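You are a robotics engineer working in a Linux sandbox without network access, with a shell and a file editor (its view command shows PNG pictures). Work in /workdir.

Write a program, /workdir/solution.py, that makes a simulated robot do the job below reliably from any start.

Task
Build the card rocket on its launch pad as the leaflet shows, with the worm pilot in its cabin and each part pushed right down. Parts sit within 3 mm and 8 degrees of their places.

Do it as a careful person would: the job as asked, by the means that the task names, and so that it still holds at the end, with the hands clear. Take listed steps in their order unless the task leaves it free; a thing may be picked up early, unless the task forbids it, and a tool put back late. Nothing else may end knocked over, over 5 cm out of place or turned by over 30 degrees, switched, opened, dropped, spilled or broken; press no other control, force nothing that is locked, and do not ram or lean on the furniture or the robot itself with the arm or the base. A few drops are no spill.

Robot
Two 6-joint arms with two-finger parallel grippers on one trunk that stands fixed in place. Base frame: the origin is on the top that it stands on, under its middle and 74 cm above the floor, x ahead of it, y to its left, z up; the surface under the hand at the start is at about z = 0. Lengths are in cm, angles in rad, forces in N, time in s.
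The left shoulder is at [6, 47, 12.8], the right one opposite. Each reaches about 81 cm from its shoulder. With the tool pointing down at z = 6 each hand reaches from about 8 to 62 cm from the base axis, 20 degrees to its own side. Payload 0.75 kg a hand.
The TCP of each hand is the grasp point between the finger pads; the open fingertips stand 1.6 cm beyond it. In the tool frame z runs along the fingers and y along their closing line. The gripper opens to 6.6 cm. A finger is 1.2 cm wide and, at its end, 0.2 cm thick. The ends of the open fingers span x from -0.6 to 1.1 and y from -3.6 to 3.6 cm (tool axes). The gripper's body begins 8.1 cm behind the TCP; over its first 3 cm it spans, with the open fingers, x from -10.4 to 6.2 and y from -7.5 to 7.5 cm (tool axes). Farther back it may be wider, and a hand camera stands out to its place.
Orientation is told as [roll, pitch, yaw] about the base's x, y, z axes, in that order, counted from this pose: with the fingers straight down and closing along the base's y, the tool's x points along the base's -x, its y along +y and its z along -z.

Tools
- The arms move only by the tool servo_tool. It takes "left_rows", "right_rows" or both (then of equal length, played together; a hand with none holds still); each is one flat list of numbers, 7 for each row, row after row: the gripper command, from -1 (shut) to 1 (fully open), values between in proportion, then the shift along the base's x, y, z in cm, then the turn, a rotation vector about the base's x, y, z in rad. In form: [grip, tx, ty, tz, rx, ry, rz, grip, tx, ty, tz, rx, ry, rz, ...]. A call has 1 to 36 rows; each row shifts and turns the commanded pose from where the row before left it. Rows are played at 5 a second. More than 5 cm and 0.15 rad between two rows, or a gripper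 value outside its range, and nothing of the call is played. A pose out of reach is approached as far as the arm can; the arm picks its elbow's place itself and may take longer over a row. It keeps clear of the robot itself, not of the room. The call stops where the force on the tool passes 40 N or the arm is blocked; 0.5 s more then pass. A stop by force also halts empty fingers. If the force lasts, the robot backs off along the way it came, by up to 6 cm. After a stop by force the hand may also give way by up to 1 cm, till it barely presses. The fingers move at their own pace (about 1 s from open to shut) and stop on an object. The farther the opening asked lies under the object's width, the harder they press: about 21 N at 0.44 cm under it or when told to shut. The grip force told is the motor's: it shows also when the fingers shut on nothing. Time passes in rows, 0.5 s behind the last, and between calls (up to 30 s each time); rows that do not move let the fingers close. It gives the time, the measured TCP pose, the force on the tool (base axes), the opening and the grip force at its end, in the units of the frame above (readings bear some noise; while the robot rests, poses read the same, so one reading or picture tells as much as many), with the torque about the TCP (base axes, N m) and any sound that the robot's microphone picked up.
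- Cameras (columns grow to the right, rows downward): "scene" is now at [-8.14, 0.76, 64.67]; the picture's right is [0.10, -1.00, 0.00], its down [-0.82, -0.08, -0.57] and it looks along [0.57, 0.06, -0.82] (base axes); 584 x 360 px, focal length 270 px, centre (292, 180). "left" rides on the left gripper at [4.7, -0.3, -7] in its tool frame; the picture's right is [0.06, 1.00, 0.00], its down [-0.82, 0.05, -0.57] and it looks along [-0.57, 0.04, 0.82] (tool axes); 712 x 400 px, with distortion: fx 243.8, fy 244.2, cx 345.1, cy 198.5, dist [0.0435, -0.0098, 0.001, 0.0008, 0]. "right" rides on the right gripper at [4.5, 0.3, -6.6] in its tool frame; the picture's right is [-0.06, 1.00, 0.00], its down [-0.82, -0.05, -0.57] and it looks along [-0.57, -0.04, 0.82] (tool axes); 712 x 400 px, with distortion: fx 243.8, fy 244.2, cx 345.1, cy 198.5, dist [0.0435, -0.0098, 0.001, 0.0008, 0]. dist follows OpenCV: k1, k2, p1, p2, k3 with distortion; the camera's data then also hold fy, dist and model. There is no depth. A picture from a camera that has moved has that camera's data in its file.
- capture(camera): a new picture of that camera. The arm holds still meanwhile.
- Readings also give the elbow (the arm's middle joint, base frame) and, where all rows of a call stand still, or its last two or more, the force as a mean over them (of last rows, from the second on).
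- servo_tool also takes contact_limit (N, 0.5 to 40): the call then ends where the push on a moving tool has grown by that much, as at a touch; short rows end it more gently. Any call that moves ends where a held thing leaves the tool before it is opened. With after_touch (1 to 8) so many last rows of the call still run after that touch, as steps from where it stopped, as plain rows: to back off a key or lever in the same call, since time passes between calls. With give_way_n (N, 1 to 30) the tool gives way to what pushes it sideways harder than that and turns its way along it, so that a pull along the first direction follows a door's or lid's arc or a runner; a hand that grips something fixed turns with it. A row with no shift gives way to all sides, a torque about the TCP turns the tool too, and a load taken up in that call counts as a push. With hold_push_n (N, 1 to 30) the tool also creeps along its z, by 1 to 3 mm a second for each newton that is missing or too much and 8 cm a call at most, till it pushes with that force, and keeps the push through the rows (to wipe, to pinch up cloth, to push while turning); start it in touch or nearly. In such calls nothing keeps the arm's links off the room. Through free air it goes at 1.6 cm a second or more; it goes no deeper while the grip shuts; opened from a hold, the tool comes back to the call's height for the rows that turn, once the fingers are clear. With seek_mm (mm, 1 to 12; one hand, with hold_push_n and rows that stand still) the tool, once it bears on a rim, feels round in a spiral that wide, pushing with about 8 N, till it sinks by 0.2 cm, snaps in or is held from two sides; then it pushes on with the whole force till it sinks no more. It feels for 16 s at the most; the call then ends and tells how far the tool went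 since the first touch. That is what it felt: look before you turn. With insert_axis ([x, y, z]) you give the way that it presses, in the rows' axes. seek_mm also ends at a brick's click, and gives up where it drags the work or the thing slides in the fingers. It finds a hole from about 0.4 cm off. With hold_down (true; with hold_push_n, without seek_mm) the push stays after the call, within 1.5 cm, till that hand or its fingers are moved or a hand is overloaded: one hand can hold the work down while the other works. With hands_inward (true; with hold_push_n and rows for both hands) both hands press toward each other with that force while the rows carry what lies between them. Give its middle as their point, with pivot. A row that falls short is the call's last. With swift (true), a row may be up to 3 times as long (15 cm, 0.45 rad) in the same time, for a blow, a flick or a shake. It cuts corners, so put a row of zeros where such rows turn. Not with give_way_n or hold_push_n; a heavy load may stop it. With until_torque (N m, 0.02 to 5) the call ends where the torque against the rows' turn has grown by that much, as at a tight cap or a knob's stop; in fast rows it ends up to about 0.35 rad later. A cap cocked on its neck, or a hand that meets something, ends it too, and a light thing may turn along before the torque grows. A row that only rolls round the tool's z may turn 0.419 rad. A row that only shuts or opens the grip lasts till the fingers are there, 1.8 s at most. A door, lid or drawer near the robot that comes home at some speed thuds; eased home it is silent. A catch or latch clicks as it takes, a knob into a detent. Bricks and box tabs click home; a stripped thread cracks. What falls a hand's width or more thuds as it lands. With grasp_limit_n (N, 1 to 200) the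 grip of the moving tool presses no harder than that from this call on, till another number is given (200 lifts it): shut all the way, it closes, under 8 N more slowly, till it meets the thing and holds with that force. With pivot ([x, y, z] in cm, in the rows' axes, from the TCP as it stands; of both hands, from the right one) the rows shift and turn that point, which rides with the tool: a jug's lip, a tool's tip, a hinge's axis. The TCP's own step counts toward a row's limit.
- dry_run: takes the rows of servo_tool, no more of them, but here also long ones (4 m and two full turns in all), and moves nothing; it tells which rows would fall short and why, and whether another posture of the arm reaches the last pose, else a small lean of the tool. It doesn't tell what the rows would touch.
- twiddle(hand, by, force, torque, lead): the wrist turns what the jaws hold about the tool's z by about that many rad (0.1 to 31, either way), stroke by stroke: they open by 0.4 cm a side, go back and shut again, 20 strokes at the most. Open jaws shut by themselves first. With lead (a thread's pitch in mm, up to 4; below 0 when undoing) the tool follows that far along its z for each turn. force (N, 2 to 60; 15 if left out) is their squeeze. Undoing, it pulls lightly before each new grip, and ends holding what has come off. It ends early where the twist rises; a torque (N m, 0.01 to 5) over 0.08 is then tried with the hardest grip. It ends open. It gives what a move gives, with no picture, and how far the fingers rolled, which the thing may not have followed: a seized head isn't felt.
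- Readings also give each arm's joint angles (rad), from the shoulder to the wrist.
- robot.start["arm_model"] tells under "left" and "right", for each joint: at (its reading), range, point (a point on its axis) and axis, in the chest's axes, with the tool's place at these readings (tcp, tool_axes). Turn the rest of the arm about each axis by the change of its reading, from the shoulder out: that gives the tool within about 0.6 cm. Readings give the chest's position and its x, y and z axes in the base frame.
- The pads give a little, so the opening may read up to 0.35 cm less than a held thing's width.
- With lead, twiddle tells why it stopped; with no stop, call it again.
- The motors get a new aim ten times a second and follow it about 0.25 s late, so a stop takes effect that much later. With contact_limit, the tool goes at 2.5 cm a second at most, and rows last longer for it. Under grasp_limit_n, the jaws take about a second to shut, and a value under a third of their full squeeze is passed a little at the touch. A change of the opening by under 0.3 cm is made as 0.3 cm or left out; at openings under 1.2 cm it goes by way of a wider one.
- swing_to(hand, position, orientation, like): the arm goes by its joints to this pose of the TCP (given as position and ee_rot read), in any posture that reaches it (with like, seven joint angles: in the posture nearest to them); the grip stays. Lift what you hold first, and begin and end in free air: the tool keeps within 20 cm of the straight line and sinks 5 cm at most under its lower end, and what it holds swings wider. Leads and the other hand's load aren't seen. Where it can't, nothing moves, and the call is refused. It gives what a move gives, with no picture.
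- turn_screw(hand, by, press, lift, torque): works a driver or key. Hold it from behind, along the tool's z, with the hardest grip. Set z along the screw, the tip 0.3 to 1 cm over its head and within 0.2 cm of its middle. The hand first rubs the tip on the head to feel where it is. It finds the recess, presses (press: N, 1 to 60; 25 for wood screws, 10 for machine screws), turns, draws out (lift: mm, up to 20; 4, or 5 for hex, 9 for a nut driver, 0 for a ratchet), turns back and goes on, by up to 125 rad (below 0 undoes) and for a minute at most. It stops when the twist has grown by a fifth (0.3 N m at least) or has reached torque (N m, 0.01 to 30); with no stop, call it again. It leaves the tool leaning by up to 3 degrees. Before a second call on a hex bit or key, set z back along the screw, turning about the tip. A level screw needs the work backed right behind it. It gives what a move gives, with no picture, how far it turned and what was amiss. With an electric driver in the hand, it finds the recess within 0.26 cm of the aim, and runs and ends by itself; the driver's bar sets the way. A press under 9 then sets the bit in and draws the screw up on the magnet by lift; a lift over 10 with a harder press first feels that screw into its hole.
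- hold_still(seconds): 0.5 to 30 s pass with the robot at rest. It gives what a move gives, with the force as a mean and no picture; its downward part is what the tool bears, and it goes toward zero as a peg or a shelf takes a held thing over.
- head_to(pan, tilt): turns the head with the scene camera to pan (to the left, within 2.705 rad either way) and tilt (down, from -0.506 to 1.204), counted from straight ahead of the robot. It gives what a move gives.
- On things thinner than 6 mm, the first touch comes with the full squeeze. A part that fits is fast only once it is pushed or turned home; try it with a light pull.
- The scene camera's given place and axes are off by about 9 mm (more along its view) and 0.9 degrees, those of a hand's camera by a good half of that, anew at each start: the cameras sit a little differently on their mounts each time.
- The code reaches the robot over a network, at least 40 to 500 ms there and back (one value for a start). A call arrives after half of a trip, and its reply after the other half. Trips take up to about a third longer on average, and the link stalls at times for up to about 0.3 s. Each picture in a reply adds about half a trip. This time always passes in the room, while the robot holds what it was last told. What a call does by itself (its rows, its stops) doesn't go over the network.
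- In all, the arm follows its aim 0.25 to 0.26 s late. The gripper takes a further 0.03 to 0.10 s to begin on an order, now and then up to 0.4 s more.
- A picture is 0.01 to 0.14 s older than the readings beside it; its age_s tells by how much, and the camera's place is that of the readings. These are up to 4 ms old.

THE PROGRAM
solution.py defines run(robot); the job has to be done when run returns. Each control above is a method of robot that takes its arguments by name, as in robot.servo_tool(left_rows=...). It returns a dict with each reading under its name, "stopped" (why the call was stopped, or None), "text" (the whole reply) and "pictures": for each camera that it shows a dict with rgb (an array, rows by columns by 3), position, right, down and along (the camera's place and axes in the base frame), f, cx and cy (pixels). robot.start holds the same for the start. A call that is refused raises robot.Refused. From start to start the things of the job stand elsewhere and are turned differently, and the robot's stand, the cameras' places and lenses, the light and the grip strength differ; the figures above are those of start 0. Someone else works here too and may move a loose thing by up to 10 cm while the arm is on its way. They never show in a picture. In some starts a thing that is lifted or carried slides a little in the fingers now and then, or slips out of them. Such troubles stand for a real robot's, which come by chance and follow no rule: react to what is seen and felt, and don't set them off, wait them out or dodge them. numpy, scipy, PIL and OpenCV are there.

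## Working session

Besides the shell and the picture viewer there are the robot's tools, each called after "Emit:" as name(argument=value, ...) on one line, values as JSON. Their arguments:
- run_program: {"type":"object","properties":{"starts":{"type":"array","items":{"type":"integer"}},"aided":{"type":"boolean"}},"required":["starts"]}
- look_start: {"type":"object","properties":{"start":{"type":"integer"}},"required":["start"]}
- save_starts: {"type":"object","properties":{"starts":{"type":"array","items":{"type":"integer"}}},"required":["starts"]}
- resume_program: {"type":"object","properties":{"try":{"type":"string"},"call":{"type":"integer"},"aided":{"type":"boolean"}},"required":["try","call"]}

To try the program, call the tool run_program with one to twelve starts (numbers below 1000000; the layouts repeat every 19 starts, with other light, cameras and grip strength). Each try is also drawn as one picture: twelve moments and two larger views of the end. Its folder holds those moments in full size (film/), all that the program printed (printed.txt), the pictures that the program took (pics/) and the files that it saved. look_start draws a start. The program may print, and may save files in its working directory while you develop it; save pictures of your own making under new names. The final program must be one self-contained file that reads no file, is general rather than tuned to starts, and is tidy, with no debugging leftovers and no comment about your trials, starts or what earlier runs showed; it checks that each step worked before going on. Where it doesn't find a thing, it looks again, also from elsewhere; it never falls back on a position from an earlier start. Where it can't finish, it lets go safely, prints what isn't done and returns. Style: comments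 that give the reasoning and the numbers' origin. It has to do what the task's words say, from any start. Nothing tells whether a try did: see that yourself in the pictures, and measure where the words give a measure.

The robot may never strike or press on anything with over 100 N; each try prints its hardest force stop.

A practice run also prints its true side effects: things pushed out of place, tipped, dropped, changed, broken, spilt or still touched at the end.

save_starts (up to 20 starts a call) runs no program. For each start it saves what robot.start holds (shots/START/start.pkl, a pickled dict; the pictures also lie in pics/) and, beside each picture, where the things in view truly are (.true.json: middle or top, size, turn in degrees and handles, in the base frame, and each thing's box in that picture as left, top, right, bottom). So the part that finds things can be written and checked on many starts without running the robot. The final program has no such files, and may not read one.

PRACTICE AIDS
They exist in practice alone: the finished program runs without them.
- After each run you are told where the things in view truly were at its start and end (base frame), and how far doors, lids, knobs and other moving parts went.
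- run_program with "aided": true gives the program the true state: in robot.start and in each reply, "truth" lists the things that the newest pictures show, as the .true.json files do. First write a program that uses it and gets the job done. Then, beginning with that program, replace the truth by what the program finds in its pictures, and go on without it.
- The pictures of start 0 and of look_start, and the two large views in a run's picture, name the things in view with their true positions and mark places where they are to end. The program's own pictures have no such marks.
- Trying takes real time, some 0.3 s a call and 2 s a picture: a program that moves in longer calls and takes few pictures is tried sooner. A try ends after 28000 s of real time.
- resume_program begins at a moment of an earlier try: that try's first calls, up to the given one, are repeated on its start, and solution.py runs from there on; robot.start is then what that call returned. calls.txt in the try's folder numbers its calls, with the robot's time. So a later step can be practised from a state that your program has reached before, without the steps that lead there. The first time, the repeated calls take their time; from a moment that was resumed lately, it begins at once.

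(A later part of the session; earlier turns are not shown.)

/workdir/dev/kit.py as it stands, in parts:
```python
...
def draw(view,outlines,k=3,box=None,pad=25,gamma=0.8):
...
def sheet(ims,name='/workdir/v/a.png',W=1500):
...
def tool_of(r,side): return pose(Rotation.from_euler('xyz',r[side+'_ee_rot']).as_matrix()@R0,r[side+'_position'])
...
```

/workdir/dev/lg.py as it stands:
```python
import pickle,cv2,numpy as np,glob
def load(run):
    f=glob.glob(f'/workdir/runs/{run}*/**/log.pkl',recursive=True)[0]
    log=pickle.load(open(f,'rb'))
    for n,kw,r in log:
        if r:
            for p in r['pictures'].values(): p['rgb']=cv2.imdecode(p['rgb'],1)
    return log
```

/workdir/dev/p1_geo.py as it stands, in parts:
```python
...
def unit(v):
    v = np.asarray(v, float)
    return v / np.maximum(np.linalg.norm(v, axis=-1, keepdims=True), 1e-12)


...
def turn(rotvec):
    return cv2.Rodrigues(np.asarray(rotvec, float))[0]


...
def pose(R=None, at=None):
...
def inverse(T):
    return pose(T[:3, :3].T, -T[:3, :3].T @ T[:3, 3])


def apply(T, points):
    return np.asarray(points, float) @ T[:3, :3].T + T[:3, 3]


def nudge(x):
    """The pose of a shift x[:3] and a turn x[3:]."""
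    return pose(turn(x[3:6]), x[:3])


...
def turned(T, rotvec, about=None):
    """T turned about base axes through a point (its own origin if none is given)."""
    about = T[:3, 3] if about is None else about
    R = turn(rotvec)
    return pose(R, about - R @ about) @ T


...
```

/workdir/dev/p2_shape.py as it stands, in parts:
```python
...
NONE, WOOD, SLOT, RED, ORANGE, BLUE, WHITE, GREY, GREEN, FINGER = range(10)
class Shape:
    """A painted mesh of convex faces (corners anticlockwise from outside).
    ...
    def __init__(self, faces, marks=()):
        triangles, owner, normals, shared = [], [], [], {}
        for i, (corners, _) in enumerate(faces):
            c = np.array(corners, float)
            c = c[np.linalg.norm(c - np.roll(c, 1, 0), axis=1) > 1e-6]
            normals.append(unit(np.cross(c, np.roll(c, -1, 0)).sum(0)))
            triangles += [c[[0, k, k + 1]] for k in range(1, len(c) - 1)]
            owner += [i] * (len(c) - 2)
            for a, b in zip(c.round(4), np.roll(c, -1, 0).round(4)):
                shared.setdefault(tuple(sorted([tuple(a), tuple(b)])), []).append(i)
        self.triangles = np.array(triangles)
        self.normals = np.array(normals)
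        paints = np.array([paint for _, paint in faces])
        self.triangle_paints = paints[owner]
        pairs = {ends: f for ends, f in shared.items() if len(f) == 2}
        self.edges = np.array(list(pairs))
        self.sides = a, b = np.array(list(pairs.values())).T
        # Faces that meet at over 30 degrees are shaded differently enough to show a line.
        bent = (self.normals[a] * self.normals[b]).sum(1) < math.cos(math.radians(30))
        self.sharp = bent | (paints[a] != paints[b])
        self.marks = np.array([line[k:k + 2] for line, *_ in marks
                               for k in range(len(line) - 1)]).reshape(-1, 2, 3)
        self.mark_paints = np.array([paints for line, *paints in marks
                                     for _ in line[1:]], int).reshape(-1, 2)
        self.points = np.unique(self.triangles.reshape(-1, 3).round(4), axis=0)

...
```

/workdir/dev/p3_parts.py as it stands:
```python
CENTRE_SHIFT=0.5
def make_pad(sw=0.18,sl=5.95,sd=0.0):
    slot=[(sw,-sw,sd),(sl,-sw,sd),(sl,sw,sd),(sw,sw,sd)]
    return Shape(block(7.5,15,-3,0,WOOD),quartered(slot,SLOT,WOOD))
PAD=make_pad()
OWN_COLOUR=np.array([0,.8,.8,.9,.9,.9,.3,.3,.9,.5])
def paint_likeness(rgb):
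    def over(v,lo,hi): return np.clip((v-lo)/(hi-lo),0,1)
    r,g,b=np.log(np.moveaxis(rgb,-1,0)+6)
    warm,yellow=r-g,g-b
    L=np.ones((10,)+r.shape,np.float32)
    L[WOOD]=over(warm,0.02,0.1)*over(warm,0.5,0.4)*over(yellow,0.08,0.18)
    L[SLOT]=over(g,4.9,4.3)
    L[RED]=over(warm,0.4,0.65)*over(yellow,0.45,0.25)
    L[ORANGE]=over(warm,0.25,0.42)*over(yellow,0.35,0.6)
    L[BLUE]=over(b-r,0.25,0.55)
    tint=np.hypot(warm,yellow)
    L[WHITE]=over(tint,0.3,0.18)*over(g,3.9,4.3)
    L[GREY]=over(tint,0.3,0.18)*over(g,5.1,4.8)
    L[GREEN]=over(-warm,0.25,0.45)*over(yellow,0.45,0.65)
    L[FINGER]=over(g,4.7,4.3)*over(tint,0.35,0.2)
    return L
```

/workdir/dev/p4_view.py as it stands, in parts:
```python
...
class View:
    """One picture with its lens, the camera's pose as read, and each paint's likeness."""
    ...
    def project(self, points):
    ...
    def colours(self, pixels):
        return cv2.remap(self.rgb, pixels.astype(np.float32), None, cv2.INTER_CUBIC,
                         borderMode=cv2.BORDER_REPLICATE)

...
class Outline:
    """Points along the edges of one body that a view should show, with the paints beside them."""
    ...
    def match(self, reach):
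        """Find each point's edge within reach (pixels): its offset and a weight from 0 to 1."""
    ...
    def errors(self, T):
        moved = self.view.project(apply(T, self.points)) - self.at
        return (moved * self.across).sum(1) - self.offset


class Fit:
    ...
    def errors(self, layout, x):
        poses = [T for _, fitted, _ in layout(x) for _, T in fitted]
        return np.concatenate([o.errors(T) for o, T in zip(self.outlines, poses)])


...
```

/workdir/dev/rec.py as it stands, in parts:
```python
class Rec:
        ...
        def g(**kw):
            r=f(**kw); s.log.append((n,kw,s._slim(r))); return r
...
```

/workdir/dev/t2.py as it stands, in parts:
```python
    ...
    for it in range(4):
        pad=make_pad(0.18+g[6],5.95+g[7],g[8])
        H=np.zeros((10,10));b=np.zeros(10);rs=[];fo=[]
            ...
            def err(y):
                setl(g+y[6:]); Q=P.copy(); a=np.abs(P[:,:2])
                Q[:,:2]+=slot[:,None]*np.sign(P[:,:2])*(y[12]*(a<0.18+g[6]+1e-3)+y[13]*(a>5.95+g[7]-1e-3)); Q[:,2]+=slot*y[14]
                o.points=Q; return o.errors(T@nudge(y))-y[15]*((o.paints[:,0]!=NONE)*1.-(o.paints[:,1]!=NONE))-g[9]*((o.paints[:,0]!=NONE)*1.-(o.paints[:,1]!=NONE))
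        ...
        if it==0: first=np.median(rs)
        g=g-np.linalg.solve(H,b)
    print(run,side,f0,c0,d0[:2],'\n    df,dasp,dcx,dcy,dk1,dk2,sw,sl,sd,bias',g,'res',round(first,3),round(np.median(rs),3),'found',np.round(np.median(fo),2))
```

```bash
cd /workdir/dev; python3 - <<'EOF'
s=open('p3_parts.py').read()
a=s.index('def make_pad'); b=s.index('PAD=')
s=s[:a]+'''def make_pad(w=0.18,s=5.95,d=-0.12):
    h=7.5; c=w-d
    q=[([(c,c,0),(s,c,0),(h,h,0),(c,s,0)],WOOD),
       ([(s,c,0),(s,-c,0),(h,-h,0),(h,h,0)],WOOD),
       ([(h,-h,-3),(h,h,-3),(h,h,0),(h,-h,0)],WOOD),
       ([(0,0,-3),(h,h,-3),(h,-h,-3)],WOOD),
       ([(w,w,d),(s,w,d),(s,c,0),(c,c,0)],WOOD),
       ([(c,-c,0),(s,-c,0),(s,-w,d),(w,-w,d)],WOOD),
       ([(s,-c,0),(s,c,0),(s,w,d),(s,-w,d)],SLOT),
       ([(0,0,d),(w,-w,d),(s,-w,d),(s,w,d),(w,w,d)],SLOT)]
    return Shape([(np.array(f)@turn(k*math.pi/2*Z).T,p) for f,p in q for k in range(4)])
'''+s[b:]
open('p3_parts.py','w').write(s)
s=open('p2_shape.py').read()
s=s.replace("Faces that meet at over 30 degrees are shaded differently enough to show a line.","Faces that meet at over 60 degrees show a clear line; a chamfer's two are too faint.").replace("math.radians(30)","math.radians(60)")
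open('p2_shape.py','w').write(s)
s=open('t2.py').read()
s=s.replace("5.95+g[7],g[8])","5.95+g[7],-0.12+g[8])").replace("(a<0.18+g[6]+1e-3)","(a<0.5)").replace("Q[:,2]+=slot*y[14]","Q[:,2]+=slot*y[14]*(P[:,2]<-0.01)").replace("np.linalg.solve(H,b)","np.linalg.solve(H+np.eye(10)*1e-3,b)")
open('t2.py','w').write(s)
EOF
python3 t2.py
```

```text
006_start0 left [243.8 244.2] [344.6 198. ] [ 0.043 -0.01 ] 
    df,dasp,dcx,dcy,dk1,dk2,sw,sl,sd,bias [-0.003 -0.003  0.194  0.514 -0.003  0.001  0.002 -0.072 -0.051 -0.064] res 0.102 0.098 found 0.96
006_start0 right [243.8 244.2] [344.6 198. ] [ 0.043 -0.01 ] 
    df,dasp,dcx,dcy,dk1,dk2,sw,sl,sd,bias [ 0.    -0.011  0.348  2.551 -0.003  0.001 -0.005 -0.07  -0.03  -0.11 ] res 0.092 0.121 found 0.9
006_start6 left [243.8 244.2] [344.6 198. ] [ 0.043 -0.01 ] 
    df,dasp,dcx,dcy,dk1,dk2,sw,sl,sd,bias [-0.004 -0.002 -0.051  0.247 -0.001 -0.001 -0.002 -0.054 -0.05  -0.082] res 0.116 0.103 found 0.97
006_start6 right [243.8 244.2] [344.6 198. ] [ 0.043 -0.01 ] 
    df,dasp,dcx,dcy,dk1,dk2,sw,sl,sd,bias [-0.003 -0.002  0.206 -0.021 -0.001 -0.    -0.006 -0.054 -0.047 -0.084] res 0.109 0.101 found 0.95
006_start16 left [243.8 244.2] [344.6 198. ] [ 0.043 -0.01 ] 
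    df,dasp,dcx,dcy,dk1,dk2,sw,sl,sd,bias [-0.002  0.003  0.249 -1.206  0.002 -0.001  0.001 -0.07  -0.063  0.062] res 0.108 0.077 found 0.96
006_start16 right [243.8 244.2] [344.6 198. ] [ 0.043 -0.01 ] 
    df,dasp,dcx,dcy,dk1,dk2,sw,sl,sd,bias [-0.004 -0.002  0.602 -0.108  0.001 -0.001 -0.018 -0.077 -0.055 -0.047] res 0.164 0.113 found 0.96
```

```bash
cd /workdir/dev; sed -i 's/def make_pad(w=0.18,s=5.95,d=-0.12)/def make_pad(w=0.175,s=5.87,d=-0.16)/' p3_parts.py; python3 t1.py | grep -v '^left\|^right'; cat > t3.py <<'EOF'
from kit import *
import pickle
from scipy.optimize import least_squares
out=pickle.load(open('/workdir/v/cal.pkl','rb'))
IDX=[0,1,3,4,5,6]
def chain(m,chest,q):
    T=np.eye(4); ax=[];pt=[]
    for j in IDX:
        a=unit(m['axis'][j]); p=np.array(m['point'][j])+chest
        ax.append(T[:3,:3]@a); pt.append(apply(T,p))
        T=T@turned(np.eye(4),a*(q[j]-m['at'][j]),p)
    return T@pose(Rotation.from_matrix(np.array(m['tool_axes']).T).as_matrix(),np.array(m['tcp'])+chest),np.array(ax),np.array(pt)
for run,d in out.items():
  for side in ('left','right'):
    res=[r for r in d['res'] if r['side']==side and r['found']>0.8]
    m=d['start']['arm_model'][side]; chest=np.array(d['start']['chest position'])
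    data=[]; fk=[]; mt=[]
    for r in res:
        q=r['r'][side+'_joint angles']; T,ax,pt=chain(m,chest,q); tool=tool_of(r['r'],side)
        fk.append(gap(T,tool)); mt.append(gap(np.eye(4),inverse(tool)@r['read'])[:3])
        # gravity lever arms
        com_hand=pt[4]+T[:3,2]*9-T[:3,0]*1.0
        tq=np.array([[np.cross(c-pt[j],-Z)@ax[j] for j in range(6)] for c in (com_hand,(pt[2]+pt[4])/2,(pt[1]+pt[2])/2)])
        tq[1,3:]=0; tq[2,2:]=0
        tau=(tq[0]*1.0+tq[1]*0.7+tq[2]*0.8)/50
        F=np.array(r['r'][side+'_wrist_force']);M=np.array(r['r'][side+'_torque'])
        fr=np.array([(np.cross(tool[:3,3]-pt[j],F)/100+M)@ax[j] for j in range(6)])
        data.append((r,ax,pt,tau,fr))
    print(run,side,len(res),'fk',np.abs(fk).max(0),'mount',np.mean(mt,0),np.std(mt,0))
    for mode in (0,1,2):
        def resid(x,full=False):
            E=[]
            for r,ax,pt,tau,fr in data:
                dq=x[:6]+(x[12:18]*tau if mode>0 else 0)+(x[21:27]*np.tanh(tau/0.01) if mode>1 else 0)
                C=r['read']@nudge(x[6:12])
                for j in range(5,-1,-1): C=turned(C,ax[j]*dq[j],pt[j])
                Ct=d['W']@nudge([x[18],x[19],0,0,0,x[20]])@inverse(r['T'])
                E.append(gap(C,Ct))
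            E=np.array(E)
            if full: return E
            return np.r_[(E/[.1,.1,.1,.004,.004,.004]).ravel(),x/np.r_[[.05]*6,.4,.4,.4,.01,.01,.01,[.1]*6,.03,.03,.005,[.02]*6]]
        s=least_squares(resid,np.zeros(27),loss='soft_l1'); E=resid(s.x,True)
        print('  mode',mode,'rms',E[:,:3].std(0),np.degrees(E[:,3:].std(0)),'off',np.degrees(s.x[:6]).round(1),'mnt',s.x[6:9].round(2),np.degrees(s.x[9:12]).round(1),'sag',np.degrees(s.x[12:18]).round(1),'play',np.degrees(s.x[21:27]).round(2))
    if run=='006_start6' and side=='left':
        for e,(r,ax,pt,tau,fr) in zip(E,data):
            J=np.vstack([np.cross(ax,r['read'][:3,3]-pt).T/30,ax.T]); print(e[:3].round(2),np.degrees(np.linalg.solve(J,e/[30,30,30,1,1,1])).round(2),tau.round(2),np.round(r['r'][side+'_joint angles'],2))
EOF
python3 t3.py
```

```text
{'scene': array([1.074, 1.   , 0.911], dtype=float32), 'right': array([1.077, 1.   , 0.904], dtype=float32), 'left': array([1.101, 1.   , 0.894], dtype=float32)}
[0.356 0.37  0.406 0.416 0.457 0.468 0.483 0.491 0.515 0.538]
{'scene': array([1.081, 1.   , 0.933], dtype=float32), 'right': array([1.068, 1.   , 0.924], dtype=float32), 'left': array([1.11 , 1.   , 0.892], dtype=float32)}
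[0.806 0.811 0.862 0.874 0.883 0.891 0.9   0.907 0.917 0.921]
{'scene': array([1.056, 1.   , 0.924], dtype=float32), 'right': array([1.05 , 1.   , 0.905], dtype=float32), 'left': array([1.086, 1.   , 0.893], dtype=float32)}
[0.804 0.834 0.841 0.849 0.886 0.896 0.897 0.902 0.904 0.917]
006_start0 left 38 fk [0.055 0.075 0.08  0.003 0.003 0.002] mount [ 4.687 -0.324 -6.99 ] [0.029 0.034 0.033]
  mode 0 rms [0.05  0.026 0.048] [0.076 0.128 0.04 ] off [-0.2  0.5 -0.3 -0.1  1.2 -2.9] mnt [-0.07  0.18  0.16] [-0.4  0.1  0.2] sag [ 0.  0. -0. -0.  0.  0.] play [0. 0. 0. 0. 0. 0.]
  mode 1 rms [0.049 0.029 0.038] [0.067 0.128 0.055] off [-0.2  0.6 -1.4 -0.1  1.2 -2.9] mnt [-0.07  0.2   0.14] [-0.3  0.1  0.2] sag [-0.  -0.1  1.2 -0.3 -2.  -0.1] play [0. 0. 0. 0. 0. 0.]
  mode 2 rms [0.051 0.03  0.037] [0.06  0.121 0.044] off [-0.2  0.6 -1.1 -0.1  1.  -2.9] mnt [-0.07  0.23  0.15] [-0.4  0.1  0.2] sag [ 0.  -0.1  1.1  0.4 -2.8 -0.1] play [ 0.    0.09 -0.16  0.    0.27 -0.21]
006_start0 right 21 fk [0.06  0.051 0.097 0.003 0.002 0.003] mount [ 4.485  0.269 -6.687] [0.024 0.022 0.017]
  mode 0 rms [0.032 0.043 0.041] [0.05  0.054 0.024] off [-0.5  0.2 -0.1  0.5  0.9  3. ] mnt [ 0.16  0.25 -1.62] [0.1 0.2 0.2] sag [-0. -0.  0. -0. -0.  0.] play [0. 0. 0. 0. 0. 0.]
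  mode 1 rms [0.032 0.043 0.038] [0.054 0.05  0.022] off [-0.5  0.3 -0.5  0.5  0.9  3. ] mnt [ 0.16  0.26 -1.63] [0.1 0.1 0.2] sag [ 0.  -0.1  0.5 -0.6 -0.2 -0. ] play [0. 0. 0. 0. 0. 0.]
  mode 2 rms [0.033 0.04  0.038] [0.051 0.049 0.023] off [-0.5  0.3 -0.5  0.6  1.   3. ] mnt [ 0.16  0.26 -1.63] [0.1 0.1 0.2] sag [ 0.  -0.   0.6 -1.1  0.3 -0. ] play [ 0.    0.04 -0.08  0.05 -0.05 -0.08]
006_start6 left 38 fk [0.083 0.051 0.075 0.003 0.002 0.003] mount [ 4.685 -0.301 -6.989] [0.023 0.037 0.022]
  mode 0 rms [0.041 0.052 0.052] [0.107 0.092 0.043] off [ 0.8  0.8 -0.3 -4.1  1.4  0.1] mnt [-0.03  0.23  0.31] [-0.2  0.3  0.2] sag [-0.  0. -0. -0. -0.  0.] play [0. 0. 0. 0. 0. 0.]
  mode 1 rms [0.055 0.056 0.039] [0.116 0.094 0.05 ] off [ 0.8  1.5 -2.8 -4.1  1.5  0.1] mnt [-0.06  0.29  0.28] [-0.1  0.4  0.2] sag [ 0.  -0.2  2.6 -1.3 -2.8 -0. ] play [0. 0. 0. 0. 0. 0.]
  mode 2 rms [0.059 0.056 0.039] [0.115 0.085 0.039] off [ 0.8  1.3 -2.4 -4.1  1.2  0.1] mnt [-0.07  0.32  0.28] [-0.2  0.3  0.2] sag [-0.  -0.2  2.5 -1.4 -3.5 -0. ] play [ 0.    0.19 -0.31  0.05  0.38 -0.09]
[ 0.14  0.06 -0.06] [-0.26  0.03  0.07  0.28 -0.05 -0.33] [0.   1.18 0.88 0.02 0.12 0.  ] [ 1.35  0.04  0.    1.91 -0.24  0.57  0.38]
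[-0.02  0.01  0.02] [ 0.03 -0.04  0.02 -0.07 -0.01  0.11] [ 0.    1.28  0.87 -0.03  0.1   0.  ] [ 1.07  0.13  0.    1.8   0.24  0.69 -0.4 ]
[ 0.03 -0.02  0.01] [-0.03  0.08 -0.15  0.02  0.11 -0.06] [0.   1.62 0.87 0.05 0.06 0.  ] [ 1.34  0.43  0.    1.17 -0.23  1.3   0.78]
[-0.04 -0.04  0.04] [ 0.07  0.04 -0.13  0.01  0.09  0.  ] [0.   1.23 0.88 0.03 0.07 0.  ] [ 1.14  0.08  0.    1.5  -0.15  1.28  0.51]
[ 0.04  0.06 -0.05] [-0.1  -0.09  0.22 -0.   -0.25 -0.06] [0.   0.95 0.89 0.04 0.1  0.  ] [ 1.2  -0.15  0.    1.97 -0.25  0.81  0.49]
[ 0.02  0.02 -0.06] [-0.03 -0.06  0.19 -0.11 -0.27  0.12] [0.   0.94 0.89 0.04 0.1  0.  ] [ 1.2  -0.16  0.    1.97 -0.29  0.81  0.56]
[ 0.04  0.02 -0.06] [-0.09 -0.01  0.13  0.04 -0.22 -0.07] [0.   0.94 0.89 0.03 0.1  0.  ] [ 1.2  -0.16  0.    1.98 -0.22  0.78  0.42]
[ 0.05  0.06 -0.05] [-0.11 -0.09  0.2  -0.04 -0.25 -0.03] [0.   0.93 0.89 0.04 0.1  0.  ] [ 1.2  -0.16  0.    2.02 -0.28  0.75  0.52]
[ 0.03  0.05 -0.04] [-0.1  -0.11  0.21  0.03 -0.25 -0.07] [0.   0.94 0.89 0.04 0.1  0.  ] [ 1.2  -0.16  0.    1.95 -0.25  0.84  0.48]
[ 0.05 -0.   -0.03] [-0.06  0.06 -0.04 -0.03  0.04  0.03] [0.   1.43 0.87 0.06 0.08 0.  ] [ 1.38  0.25  0.    1.56 -0.38  0.92  0.8 ]
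[-0.14 -0.06 -0.02] [ 0.3  -0.09  0.13 -0.24 -0.24  0.33] [ 0.    1.23  0.8  -0.11  0.    0.  ] [ 0.79  0.14  0.    1.74  0.63  1.18 -1.5 ]
[0.15 0.   0.03] [-0.25  0.29 -0.51  0.3   0.45 -0.21] [ 0.    1.53  0.82 -0.02  0.03  0.  ] [ 1.19  0.4   0.    0.95  0.06  1.74 -0.42]
[-0.15 -0.06  0.01] [ 0.28 -0.15  0.18 -0.22 -0.21  0.3 ] [ 0.    1.33  0.81 -0.09  0.    0.  ] [ 0.78  0.22  0.    1.46  0.45  1.45 -1.45]
[-0.05 -0.07  0.05] [ 0.09  0.12 -0.26  0.03  0.18  0.05] [0.   1.51 0.84 0.01 0.04 0.  ] [ 1.05  0.35  0.    1.08 -0.01  1.62  0.26]
[-0.03 -0.05  0.04] [ 0.05  0.1  -0.22  0.05  0.16  0.02] [0.   1.51 0.84 0.01 0.04 0.  ] [ 1.05  0.36  0.    1.07 -0.02  1.62  0.3 ]
[-0.03 -0.05  0.02] [ 0.05  0.08 -0.17  0.04  0.11  0.03] [0.   1.51 0.84 0.01 0.04 0.  ] [ 1.07  0.36  0.    1.07 -0.    1.62  0.22]
[-0.07 -0.06  0.05] [ 0.1   0.06 -0.18  0.01  0.14  0.08] [0.   1.52 0.84 0.01 0.04 0.  ] [ 1.05  0.36  0.    1.12 -0.    1.57  0.26]
[-0.06 -0.11  0.04] [ 0.12  0.24 -0.43  0.02  0.29  0.12] [0.   1.51 0.83 0.01 0.04 0.  ] [ 1.06  0.36  0.    1.01 -0.    1.67  0.26]
[-0.04 -0.21  0.06] [ 0.19  0.67 -1.09 -0.2   0.95  0.12] [0.   1.44 0.86 0.03 0.05 0.  ] [ 1.29  0.27  0.    1.28 -0.1   1.39  0.49]
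[0.06 0.06 0.01] [-0.14 -0.06  0.06  0.14  0.05 -0.14] [ 0.    1.43  0.87 -0.02  0.07  0.  ] [ 1.22  0.26  0.    1.48  0.12  1.1  -0.31]
[-0.   -0.07  0.05] [ 0.08  0.17 -0.36 -0.13  0.19  0.15] [ 0.    1.56  0.84 -0.05  0.03  0.  ] [ 1.05  0.4   0.    1.11  0.18  1.52 -0.91]
[ 0.02  0.04 -0.06] [-0.04 -0.03  0.16 -0.07 -0.19  0.04] [0.   1.1  0.87 0.02 0.11 0.  ] [ 1.16 -0.02  0.    1.93 -0.15  0.7   0.3 ]
[0.03 0.03 0.02] [-0.09 -0.05  0.02  0.13  0.   -0.15] [ 0.    1.15  0.88 -0.04  0.07  0.  ] [ 1.08  0.02  0.    1.67  0.2   1.15 -0.53]
[0.02 0.03 0.03] [-0.07 -0.05 -0.    0.11  0.04 -0.12] [ 0.    1.15  0.88 -0.04  0.07  0.  ] [ 1.07  0.02  0.    1.66  0.19  1.15 -0.48]
[0.04 0.04 0.03] [-0.11 -0.03 -0.03  0.1   0.08 -0.16] [ 0.    1.15  0.87 -0.04  0.07  0.  ] [ 1.08  0.02  0.    1.66  0.22  1.16 -0.59]
[ 0.02  0.05 -0.  ] [-0.09 -0.1   0.12  0.13 -0.08 -0.16] [ 0.    1.15  0.87 -0.04  0.07  0.  ] [ 1.07  0.02  0.    1.69  0.21  1.12 -0.55]
[0.05 0.02 0.04] [-0.11  0.01 -0.1   0.14  0.13 -0.19] [ 0.    1.15  0.88 -0.04  0.07  0.  ] [ 1.07  0.02  0.    1.63  0.21  1.19 -0.54]
[ 0.03 -0.02 -0.03] [-0.02  0.08 -0.06 -0.05  0.04  0.04] [0.   1.44 0.86 0.06 0.05 0.  ] [ 1.4   0.27  0.    1.41 -0.29  1.21  0.89]
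[-0.04 -0.08  0.  ] [ 0.1   0.16 -0.27 -0.08  0.15  0.09] [0.   1.66 0.85 0.03 0.04 0.  ] [ 1.21  0.49  0.    1.08 -0.08  1.46  0.7 ]
[ 0.   -0.   -0.06] [ 0.    0.05  0.07  0.07 -0.13 -0.12] [ 0.    0.98  0.86 -0.04  0.1   0.  ] [ 1.04 -0.1   0.    2.08  0.43  0.59 -0.63]
[-0.07 -0.09  0.04] [ 0.15  0.16 -0.33 -0.12  0.26  0.12] [0.   1.52 0.86 0.03 0.05 0.  ] [ 1.18  0.35  0.    1.23 -0.1   1.4   0.61]
[ 0.02 -0.01  0.01] [-0.02  0.   -0.03 -0.   -0.02 -0.02] [0.   1.77 0.86 0.04 0.05 0.  ] [ 1.29  0.59  0.    0.97 -0.16  1.38  0.71]
[0.   0.01 0.01] [-0.01 -0.06  0.09 -0.01 -0.08  0.04] [0.   1.77 0.86 0.04 0.05 0.  ] [ 1.29  0.6   0.    0.96 -0.17  1.4   0.76]
[-0.01 -0.03 -0.  ] [ 0.02  0.05 -0.07  0.01 -0.01  0.02] [0.   1.78 0.86 0.04 0.05 0.  ] [ 1.3   0.6   0.    0.96 -0.15  1.37  0.66]
[ 0.01 -0.01 -0.01] [-0.02  0.05 -0.07  0.02  0.06  0.01] [0.   1.78 0.86 0.04 0.05 0.  ] [ 1.3   0.6   0.    1.   -0.16  1.34  0.72]
[-0.01 -0.01 -0.01] [ 0.    0.02 -0.01  0.02 -0.02 -0.  ] [0.   1.78 0.86 0.04 0.05 0.  ] [ 1.29  0.6   0.    0.92 -0.16  1.43  0.7 ]
[ 0.01 -0.02 -0.06] [ 0.02  0.03  0.11  0.13 -0.26 -0.24] [ 0.    0.96  0.86 -0.07  0.07  0.  ] [ 0.99 -0.12  0.    2.06  0.61  0.71 -0.96]
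[ 0.04 -0.01 -0.05] [-0.04  0.04  0.02 -0.05 -0.08  0.02] [0.   1.63 0.86 0.07 0.05 0.  ] [ 1.35  0.44  0.    1.26 -0.32  1.19  0.95]
006_start6 right 38 fk [0.059 0.057 0.078 0.003 0.002 0.003] mount [ 4.729  0.272 -7.032] [0.026 0.021 0.023]
  mode 0 rms [0.045 0.039 0.046] [0.066 0.079 0.038] off [ 0.6 -0.2  0.5  0.9 -2.7  1. ] mnt [-0.13  0.32 -0.42] [-0.3 -0.1  0. ] sag [ 0. -0. -0. -0.  0. -0.] play [0. 0. 0. 0. 0. 0.]
  mode 1 rms [0.048 0.044 0.037] [0.083 0.077 0.033] off [ 0.6 -0.5  0.6  0.9 -2.7  1. ] mnt [-0.13  0.32 -0.41] [-0.3 -0.   0. ] sag [-0.   0.2 -0.1  1.   0.5  0. ] play [0. 0. 0. 0. 0. 0.]
  mode 2 rms [0.049 0.045 0.036] [0.08  0.075 0.028] off [ 0.6 -0.5  0.5  0.9 -2.6  1. ] mnt [-0.13  0.31 -0.41] [-0.3 -0.   0. ] sag [-0.   0.2 -0.1  1.3  0.8  0. ] play [-0.   -0.07  0.08 -0.05 -0.07  0.04]
006_start16 left 38 fk [0.102 0.059 0.083 0.002 0.002 0.002] mount [ 4.679 -0.263 -6.985] [0.026 0.039 0.023]
  mode 0 rms [0.045 0.037 0.037] [0.081 0.081 0.034] off [-1.3 -0.5  0.3  2.1  1.1 -1.6] mnt [0.09 0.04 0.38] [ 0.1 -0.   0. ] sag [-0.  0.  0. -0.  0. -0.] play [0. 0. 0. 0. 0. 0.]
  mode 1 rms [0.048 0.038 0.026] [0.084 0.075 0.035] off [-1.3 -0.3  0.9  2.2  1.2 -1.6] mnt [0.1  0.08 0.38] [ 0.  -0.   0.1] sag [ 0.  -0.1 -0.6  1.  -0.3 -0.1] play [0. 0. 0. 0. 0. 0.]
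  mode 2 rms [0.048 0.037 0.026] [0.084 0.074 0.033] off [-1.3 -0.2  0.8  2.2  1.1 -1.6] mnt [0.1  0.09 0.38] [ 0.  -0.   0.1] sag [ 0.  -0.1 -0.6  0.7 -0.5 -0. ] play [-0.   -0.03  0.12  0.03  0.08 -0.12]
006_start16 right 38 fk [0.087 0.054 0.081 0.002 0.002 0.003] mount [ 4.725  0.255 -7.041] [0.021 0.024 0.023]
  mode 0 rms [0.074 0.055 0.062] [0.137 0.145 0.058] off [ 0.2  0.  -0.1 -0.6 -0.1  0.6] mnt [-0.12  0.29  0.11] [ 0.5 -0.3 -0.1] sag [ 0. -0. -0. -0.  0.  0.] play [0. 0. 0. 0. 0. 0.]
  mode 1 rms [0.074 0.059 0.06 ] [0.114 0.146 0.061] off [ 0.2  0.1 -1.  -0.6  0.   0.6] mnt [-0.12  0.3   0.1 ] [ 0.5 -0.3 -0.1] sag [ 0.  -0.   1.1  0.5 -2.6 -0.2] play [0. 0. 0. 0. 0. 0.]
  mode 2 rms [0.074 0.06  0.059] [0.113 0.142 0.057] off [ 0.2  0.1 -0.9 -0.6 -0.   0.6] mnt [-0.12  0.32  0.1 ] [ 0.4 -0.3 -0.1] sag [-0.  -0.   1.1 -0.1 -3.  -0.1] play [ 0.    0.02 -0.14  0.06  0.08 -0.41]
```

```bash
cd /workdir/dev
cat > t4.py <<'EOF'
from kit import *
log=load('005')
items=[]
for n,kw,r in log[1:]:
    if n=='servo_tool': last=r
    if n=='capture': items.append((kw['camera'],r['pictures'][kw['camera']],last))
mnt={'left':np.r_[-0.07,0.18,0.16,np.radians([-0.4,0.1,0.2])],'right':np.r_[0.16,0.25,-1.62,np.radians([.1,.2,.2])]}
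ims=[]
for side,p,last in [items[i] for i in (3,5,7,4,6,8)]:
    v=View(p); M=inverse(tool_of(last,side))@v.read@nudge(mnt[side]); o=last[side+'_opening']
    print(side,o,M[:3,3])
    # rectify on inner plane y=+o/2
    xs=np.arange(-4,4.5,0.02); zs=np.arange(-7.5,2.5,0.02)
    Xg,Zg=np.meshgrid(xs,zs); s=-1 if side=='right' else 1
    P=np.stack([Xg,np.full_like(Xg,s*o/2),Zg],-1)
    im=v.colours(v.project(apply(inverse(M),P)))[...,::-1]
    im=(255*np.clip(im/200,0,1)**0.55).astype(np.uint8).copy()
    for x in range(-4,5): cv2.line(im,(int((x+4)*50),0),(int((x+4)*50),500),(0,255,0) if x else (0,0,255),1)
    for z in range(-7,3): cv2.line(im,(0,int((z+7.5)*50)),(500,int((z+7.5)*50)),(0,255,0) if z else (0,0,255),1)
    ims.append(im)
sheet(ims,W=1300)
EOF
python3 t4.py
```

```text
left 6.59 [ 4.464 -0.437 -6.968]
left 5.0 [ 4.477 -0.395 -6.954]
left 3.3 [ 4.486 -0.404 -6.994]
right 6.59 [ 5.159  0.485 -8.137]
right 5.0 [ 5.164  0.485 -8.123]
right 3.3 [ 5.168  0.474 -8.132]
```

View /workdir/v/a.png

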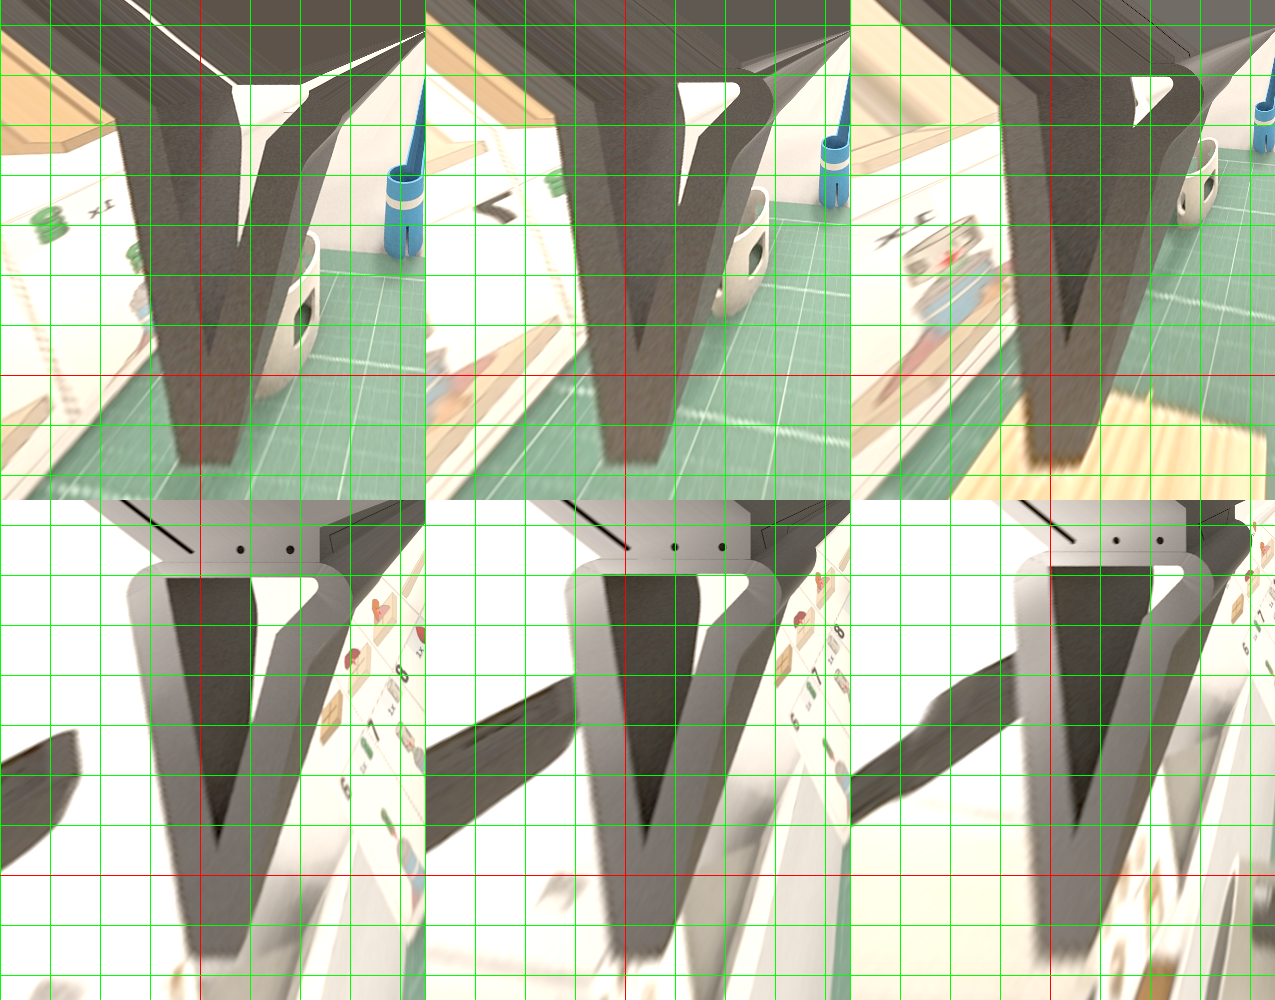

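```bash
cd /workdir/dev; cat >> p2_shape.py <<'EOF'
def loft(sections, paint):
    """Faces round a row of rectangles (z, x0, x1, y0, y1) with rising z, shut at the top."""
    rings = [[(x0, y0, z), (x1, y0, z), (x1, y1, z), (x0, y1, z)]
             for z, x0, x1, y0, y1 in sections]
    return [(rings[-1], paint)] + [([low[k - 1], low[k], high[k], high[k - 1]], paint)
                                   for low, high in zip(rings, rings[1:]) for k in range(4)]


def mirrored(faces):
    return [([(x, -y, z) for x, y, z in corners[::-1]], paint) for corners, paint in faces]


EOF
cat > t5.py <<'EOF'
from kit import *
log=load('005')
items=[]
for n,kw,r in log[1:]:
    if n=='servo_tool': last=r
    if n=='capture': items.append((kw['camera'],r['pictures'][kw['camera']],last))
mnt={'left':np.r_[-0.07,0.18,0.16,np.radians([-0.4,0.1,0.2])],'right':np.r_[0.16,0.25,-1.62,np.radians([.1,.2,.2])]}
white={k:View(p).white for k,p in log[0][2]['pictures'].items()}
V=[]
for side,p,last in items[3:]:
    v=View(p,white[side]); V.append((side,v,inverse(tool_of(last,side))@v.read@nudge(mnt[side]),last[side+'_opening']))
print([o for *_,o in V])
g=np.array([1.7,-0.35,0.7,0.0,0.2,-1.25,1.65,0.15,1.6]); dm={'left':np.zeros(6),'right':np.zeros(6)}
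def mk(g):
    f=loft([(-3.0,*g[5:]),tuple(g[:5])],FINGER); return Shape(f),Shape(mirrored(f))
def movepts(P,s,g,dg):
    Q=P*[1,s,1]; t=(Q[:,2]+3)/(g[0]+3)
    def sec(g): return [g[5+k]*(1-t)+g[1+k]*t for k in range(4)]
    a=sec(g);b=sec(g+dg); u=(Q[:,0]-a[0])/(a[1]-a[0]); w=(Q[:,1]-a[2])/(a[3]-a[2])
    return np.column_stack([b[0]+u*(b[1]-b[0]),s*(b[2]+w*(b[3]-b[2])),-3+t*(g[0]+dg[0]+3)])
for reach in (14,10,8,5,3,2,2):
    sh=mk(g); O=[]
    for side,v,M,o in V:
        B=[(sh[k],inverse(M@nudge(dm[side]))@pose(at=[0,s*o/2,0])) for k,s in enumerate((1,-1))]
        for (S,T),s in zip(B,(1,-1)):
            ol=Outline(v,S,T,B); ol.match(reach); O.append((ol,ol.points.copy(),s,side,M,o))
    def err(x):
        E=[]
        for ol,P,s,side,M,o in O:
            ol.points=movepts(P,s,g,x[:9]); d=dm[side]+(x[9:15] if side=='left' else x[15:])
            E.append(ol.errors(inverse(M@nudge(d))@pose(at=[0,s*o/2,0])))
        return np.concatenate(E)
    e=err(np.zeros(21)); J=np.column_stack([(err(np.eye(21)[k]*1e-4)-e)/1e-4 for k in range(21)])
    w0=np.concatenate([o[0].weight*~o[0].crease for o in O]); pr=1/np.r_[[1]*9,([.02]*3+[.002]*3)*2]**2; x=np.zeros(21)
    for tol in np.geomspace(reach,max(reach/4,.5),5):
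        w=w0/(1+((e+J@x)/tol)**2)**2
        x=-np.linalg.solve(J.T@(w[:,None]*J)+np.diag(pr),J.T@(w*e)+pr*np.r_[np.zeros(9),dm['left'],dm['right']])
    g=g+x[:9]; dm['left']+=x[9:15]; dm['right']+=x[15:]
    print(g,np.median(np.abs(e[w0>.3])))
print(dm)
sheet([draw(O[i][0].view,[O[i][0],O[i+1][0]],2,pad=10,gamma=.6) for i in (0,2,12,14,20,22)])
EOF
python3 t5.py
```

```text
[6.59, 6.59, 5.0, 5.0, 3.3, 3.3, 1.6, 1.7, 0.61, 0.61, 0.0, 0.0]
[ 1.488 -0.206  0.774 -0.028  0.162 -1.742  1.692  0.387  1.995] 2.467397466301918
[ 1.495 -0.208  0.788 -0.026  0.123 -1.866  1.663  0.441  2.157] 0.5391889661550395
[ 1.509 -0.216  0.786 -0.022  0.111 -1.879  1.658  0.447  2.178] 0.3296390175819397
[ 1.537 -0.226  0.775 -0.016  0.117 -1.881  1.646  0.449  2.211] 0.3130709230899811
[ 1.561 -0.232  0.762 -0.012  0.13  -1.88   1.639  0.449  2.232] 0.29005801677702503
[ 1.578 -0.242  0.752 -0.007  0.14  -1.873  1.634  0.446  2.248] 0.2569385841488838
[ 1.577 -0.242  0.752 -0.007  0.141 -1.876  1.634  0.448  2.247] 0.23315152525901794
{'left': array([ 0.037, -0.015,  0.003,  0.   ,  0.005, -0.003]), 'right': array([-0.015,  0.018, -0.002, -0.   , -0.001, -0.003])}
```

View /workdir/v/a.png

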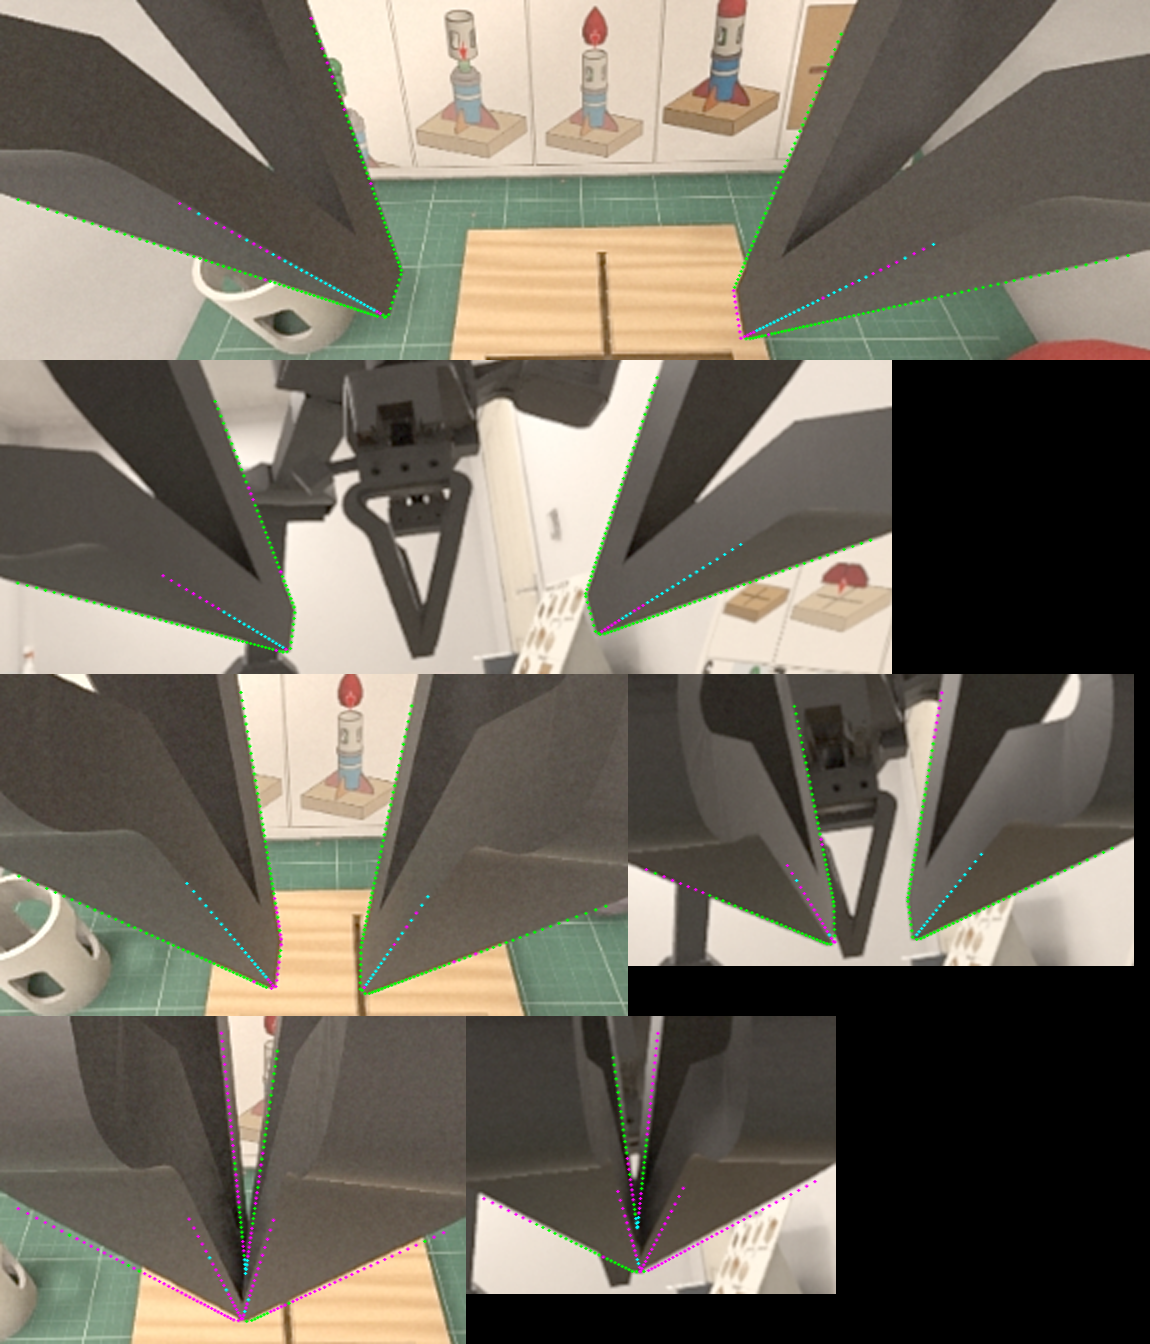

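```bash
cd /workdir/dev; cat > t6.py <<'EOF'
from kit import *
IDX=[0,1,3,4,5,6]
def chain(m,chest,q):
    T=np.eye(4); ax=[];pt=[]
    for k,j in enumerate(IDX):
        a=unit(m['axis'][j]); p=np.array(m['point'][j])+chest
        ax.append(T[:3,:3]@a); pt.append(apply(T,p))
        T=T@turned(np.eye(4),a*(q[k]-m['at'][j]),p)
    return T@pose(Rotation.from_matrix(np.array(m['tool_axes']).T).as_matrix(),np.array(m['tcp'])+chest),np.array(ax),np.array(pt)
def ik(m,chest,T,q):
    for i in range(8):
        F,ax,pt=chain(m,chest,q); J=np.vstack([np.cross(ax,F[:3,3]-pt).T,ax.T]); q=q+np.linalg.solve(J,gap(F,T))
    return q
for run in ('006_start0','006_start6','006_start16'):
  log=load(run); st=log[0][2]; chest=np.array(st['chest position'])
  for side in ('left','right'):
    m=st['arm_model'][side]; C=tool_of(st,side); q=np.array(st[side+'_joint angles'])[IDX]; D=[]
    for n,kw,r in log[1:]:
        if n!='servo_tool' or side+'_rows' not in kw: continue
        rows=np.array(kw[side+'_rows']).reshape(-1,7); Cs=[]
        for row in rows: Cs.append(C); C=pose(turn(row[4:])@C[:3,:3],C[:3,3]+row[1:4])
        q=ik(m,chest,tool_of(r,side),np.array(r[side+'_joint angles'])[IDX]); c=ik(m,chest,C,q); cp=ik(m,chest,Cs[-2],c)
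        F,ax,pt=chain(m,chest,q); f=np.array(r[side+'_wrist_force']);M=np.array(r[side+'_torque'])
        tq=np.array([(np.cross(F[:3,3]-pt[j],f)/100+M)@ax[j] for j in range(6)])
        D.append((c-q,c-cp,tq,q))
        if len(r['text'].split('\n'))>22 or r['stopped']: print(r['text'][:200])
    D=np.array(D)
    print(run,side)
    for j in range(6):
        up=D[:,1,j]>0.012; dn=D[:,1,j]<-0.012
        A=np.column_stack([D[:,2,j],np.ones(len(D))]); co=np.linalg.lstsq(A,D[:,0,j],rcond=None)[0]
        print('  j',j,'up %d %.4f+-%.4f  down %d %.4f+-%.4f'%(up.sum(),np.median(D[up,0,j]),D[up,0,j].std(),dn.sum(),np.median(D[dn,0,j]),D[dn,0,j].std()),' e=a*tq+b',co*1000,'res %.4f'%(D[:,0,j]-A@co).std())
EOF
python3 t6.py | head -70
```

```text
006_start0 left
  j 0 up 12 0.0084+-0.0035  down 14 0.0054+-0.0069  e=a*tq+b [-2.016  5.985] res 0.0054
  j 1 up 16 0.0157+-0.0085  down 10 -0.0109+-0.0056  e=a*tq+b [ 2.924 -0.925] res 0.0158
  j 2 up 15 0.0102+-0.0120  down 19 -0.0091+-0.0154  e=a*tq+b [-4.113  0.663] res 0.0137
  j 3 up 15 -0.0189+-0.0108  down 14 -0.0199+-0.0130  e=a*tq+b [  9.624 -16.863] res 0.0118
  j 4 up 20 -0.0084+-0.0188  down 13 -0.0163+-0.0176  e=a*tq+b [  5.495 -14.977] res 0.0175
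  j 5 up 20 0.0089+-0.0161  down 19 0.0127+-0.0151  e=a*tq+b [49.351 11.073] res 0.0156
006_start0 right
  j 0 up 14 0.0026+-0.0047  down 15 0.0053+-0.0058  e=a*tq+b [1.805 3.997] res 0.0049
  j 1 up 23 0.0114+-0.0106  down 12 -0.0232+-0.0066  e=a*tq+b [ 2.534 -2.928] res 0.0162
  j 2 up 13 0.0056+-0.0076  down 22 -0.0128+-0.0142  e=a*tq+b [-3.221 -3.852] res 0.0116
  j 3 up 14 -0.0130+-0.0116  down 14 -0.0082+-0.0130  e=a*tq+b [ 18.088 -10.174] res 0.0117
  j 4 up 23 -0.0004+-0.0164  down 11 -0.0062+-0.0115  e=a*tq+b [ 1.15  -3.661] res 0.0143
  j 5 up 17 0.0087+-0.0112  down 20 0.0022+-0.0107  e=a*tq+b [-44.936   7.012] res 0.0113
006_start6 left
  j 0 up 14 0.0088+-0.0051  down 13 0.0065+-0.0053  e=a*tq+b [2.489 7.322] res 0.0049
  j 1 up 16 0.0156+-0.0115  down 10 -0.0098+-0.0043  e=a*tq+b [4.325 4.032] res 0.0152
  j 2 up 14 0.0122+-0.0164  down 19 -0.0072+-0.0201  e=a*tq+b [-4.022  3.193] res 0.0178
  j 3 up 14 -0.0181+-0.0119  down 13 -0.0293+-0.0134  e=a*tq+b [ -0.596 -19.563] res 0.0124
  j 4 up 20 -0.0055+-0.0202  down 12 -0.0113+-0.0167  e=a*tq+b [  3.221 -13.569] res 0.0185
  j 5 up 20 0.0126+-0.0142  down 19 0.0088+-0.0169  e=a*tq+b [181.128  16.354] res 0.0149
006_start6 right
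  j 0 up 12 0.0030+-0.0054  down 16 -0.0021+-0.0042  e=a*tq+b [ 0.053 -0.443] res 0.0050
  j 1 up 19 0.0137+-0.0084  down 15 -0.0195+-0.0093  e=a*tq+b [ 3.338 -4.813] res 0.0164
  j 2 up 15 0.0080+-0.0078  down 19 -0.0149+-0.0107  e=a*tq+b [-4.06  -2.361] res 0.0096
  j 3 up 16 -0.0124+-0.0070  down 11 -0.0098+-0.0088  e=a*tq+b [11.398 -9.606] res 0.0080
  j 4 up 23 0.0002+-0.0119  down 15 -0.0054+-0.0124  e=a*tq+b [ 1.834 -5.307] res 0.0120
  j 5 up 15 0.0041+-0.0082  down 23 0.0012+-0.0077  e=a*tq+b [-28.662   4.089] res 0.0081
006_start16 left
  j 0 up 12 0.0080+-0.0042  down 11 0.0041+-0.0046  e=a*tq+b [0.147 6.265] res 0.0047
  j 1 up 19 0.0111+-0.0126  down 11 -0.0136+-0.0051  e=a*tq+b [-0.41   2.509] res 0.0161
  j 2 up 12 0.0063+-0.0162  down 22 -0.0070+-0.0204  e=a*tq+b [-2.658 -0.337] res 0.0178
  j 3 up 14 -0.0222+-0.0116  down 18 -0.0215+-0.0146  e=a*tq+b [ -7.665 -20.518] res 0.0137
  j 4 up 22 -0.0113+-0.0217  down 15 -0.0105+-0.0192  e=a*tq+b [  1.409 -12.751] res 0.0200
  j 5 up 20 0.0168+-0.0168  down 18 0.0111+-0.0171  e=a*tq+b [129.209  17.368] res 0.0169
006_start16 right
  j 0 up 12 0.0038+-0.0058  down 15 0.0025+-0.0053  e=a*tq+b [-1.223  1.078] res 0.0056
  j 1 up 19 0.0131+-0.0072  down 14 -0.0175+-0.0076  e=a*tq+b [-0.496 -0.356] res 0.0157
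  j 2 up 15 0.0000+-0.0110  down 18 -0.0186+-0.0097  e=a*tq+b [-3.452 -8.64 ] res 0.0092
  j 3 up 15 -0.0102+-0.0075  down 12 -0.0058+-0.0076  e=a*tq+b [ 2.555 -8.274] res 0.0074
  j 4 up 22 0.0050+-0.0114  down 16 -0.0015+-0.0148  e=a*tq+b [ 1.929 -2.129] res 0.0131
  j 5 up 17 0.0071+-0.0076  down 22 0.0033+-0.0090  e=a*tq+b [-71.095   5.366] res 0.0083
```

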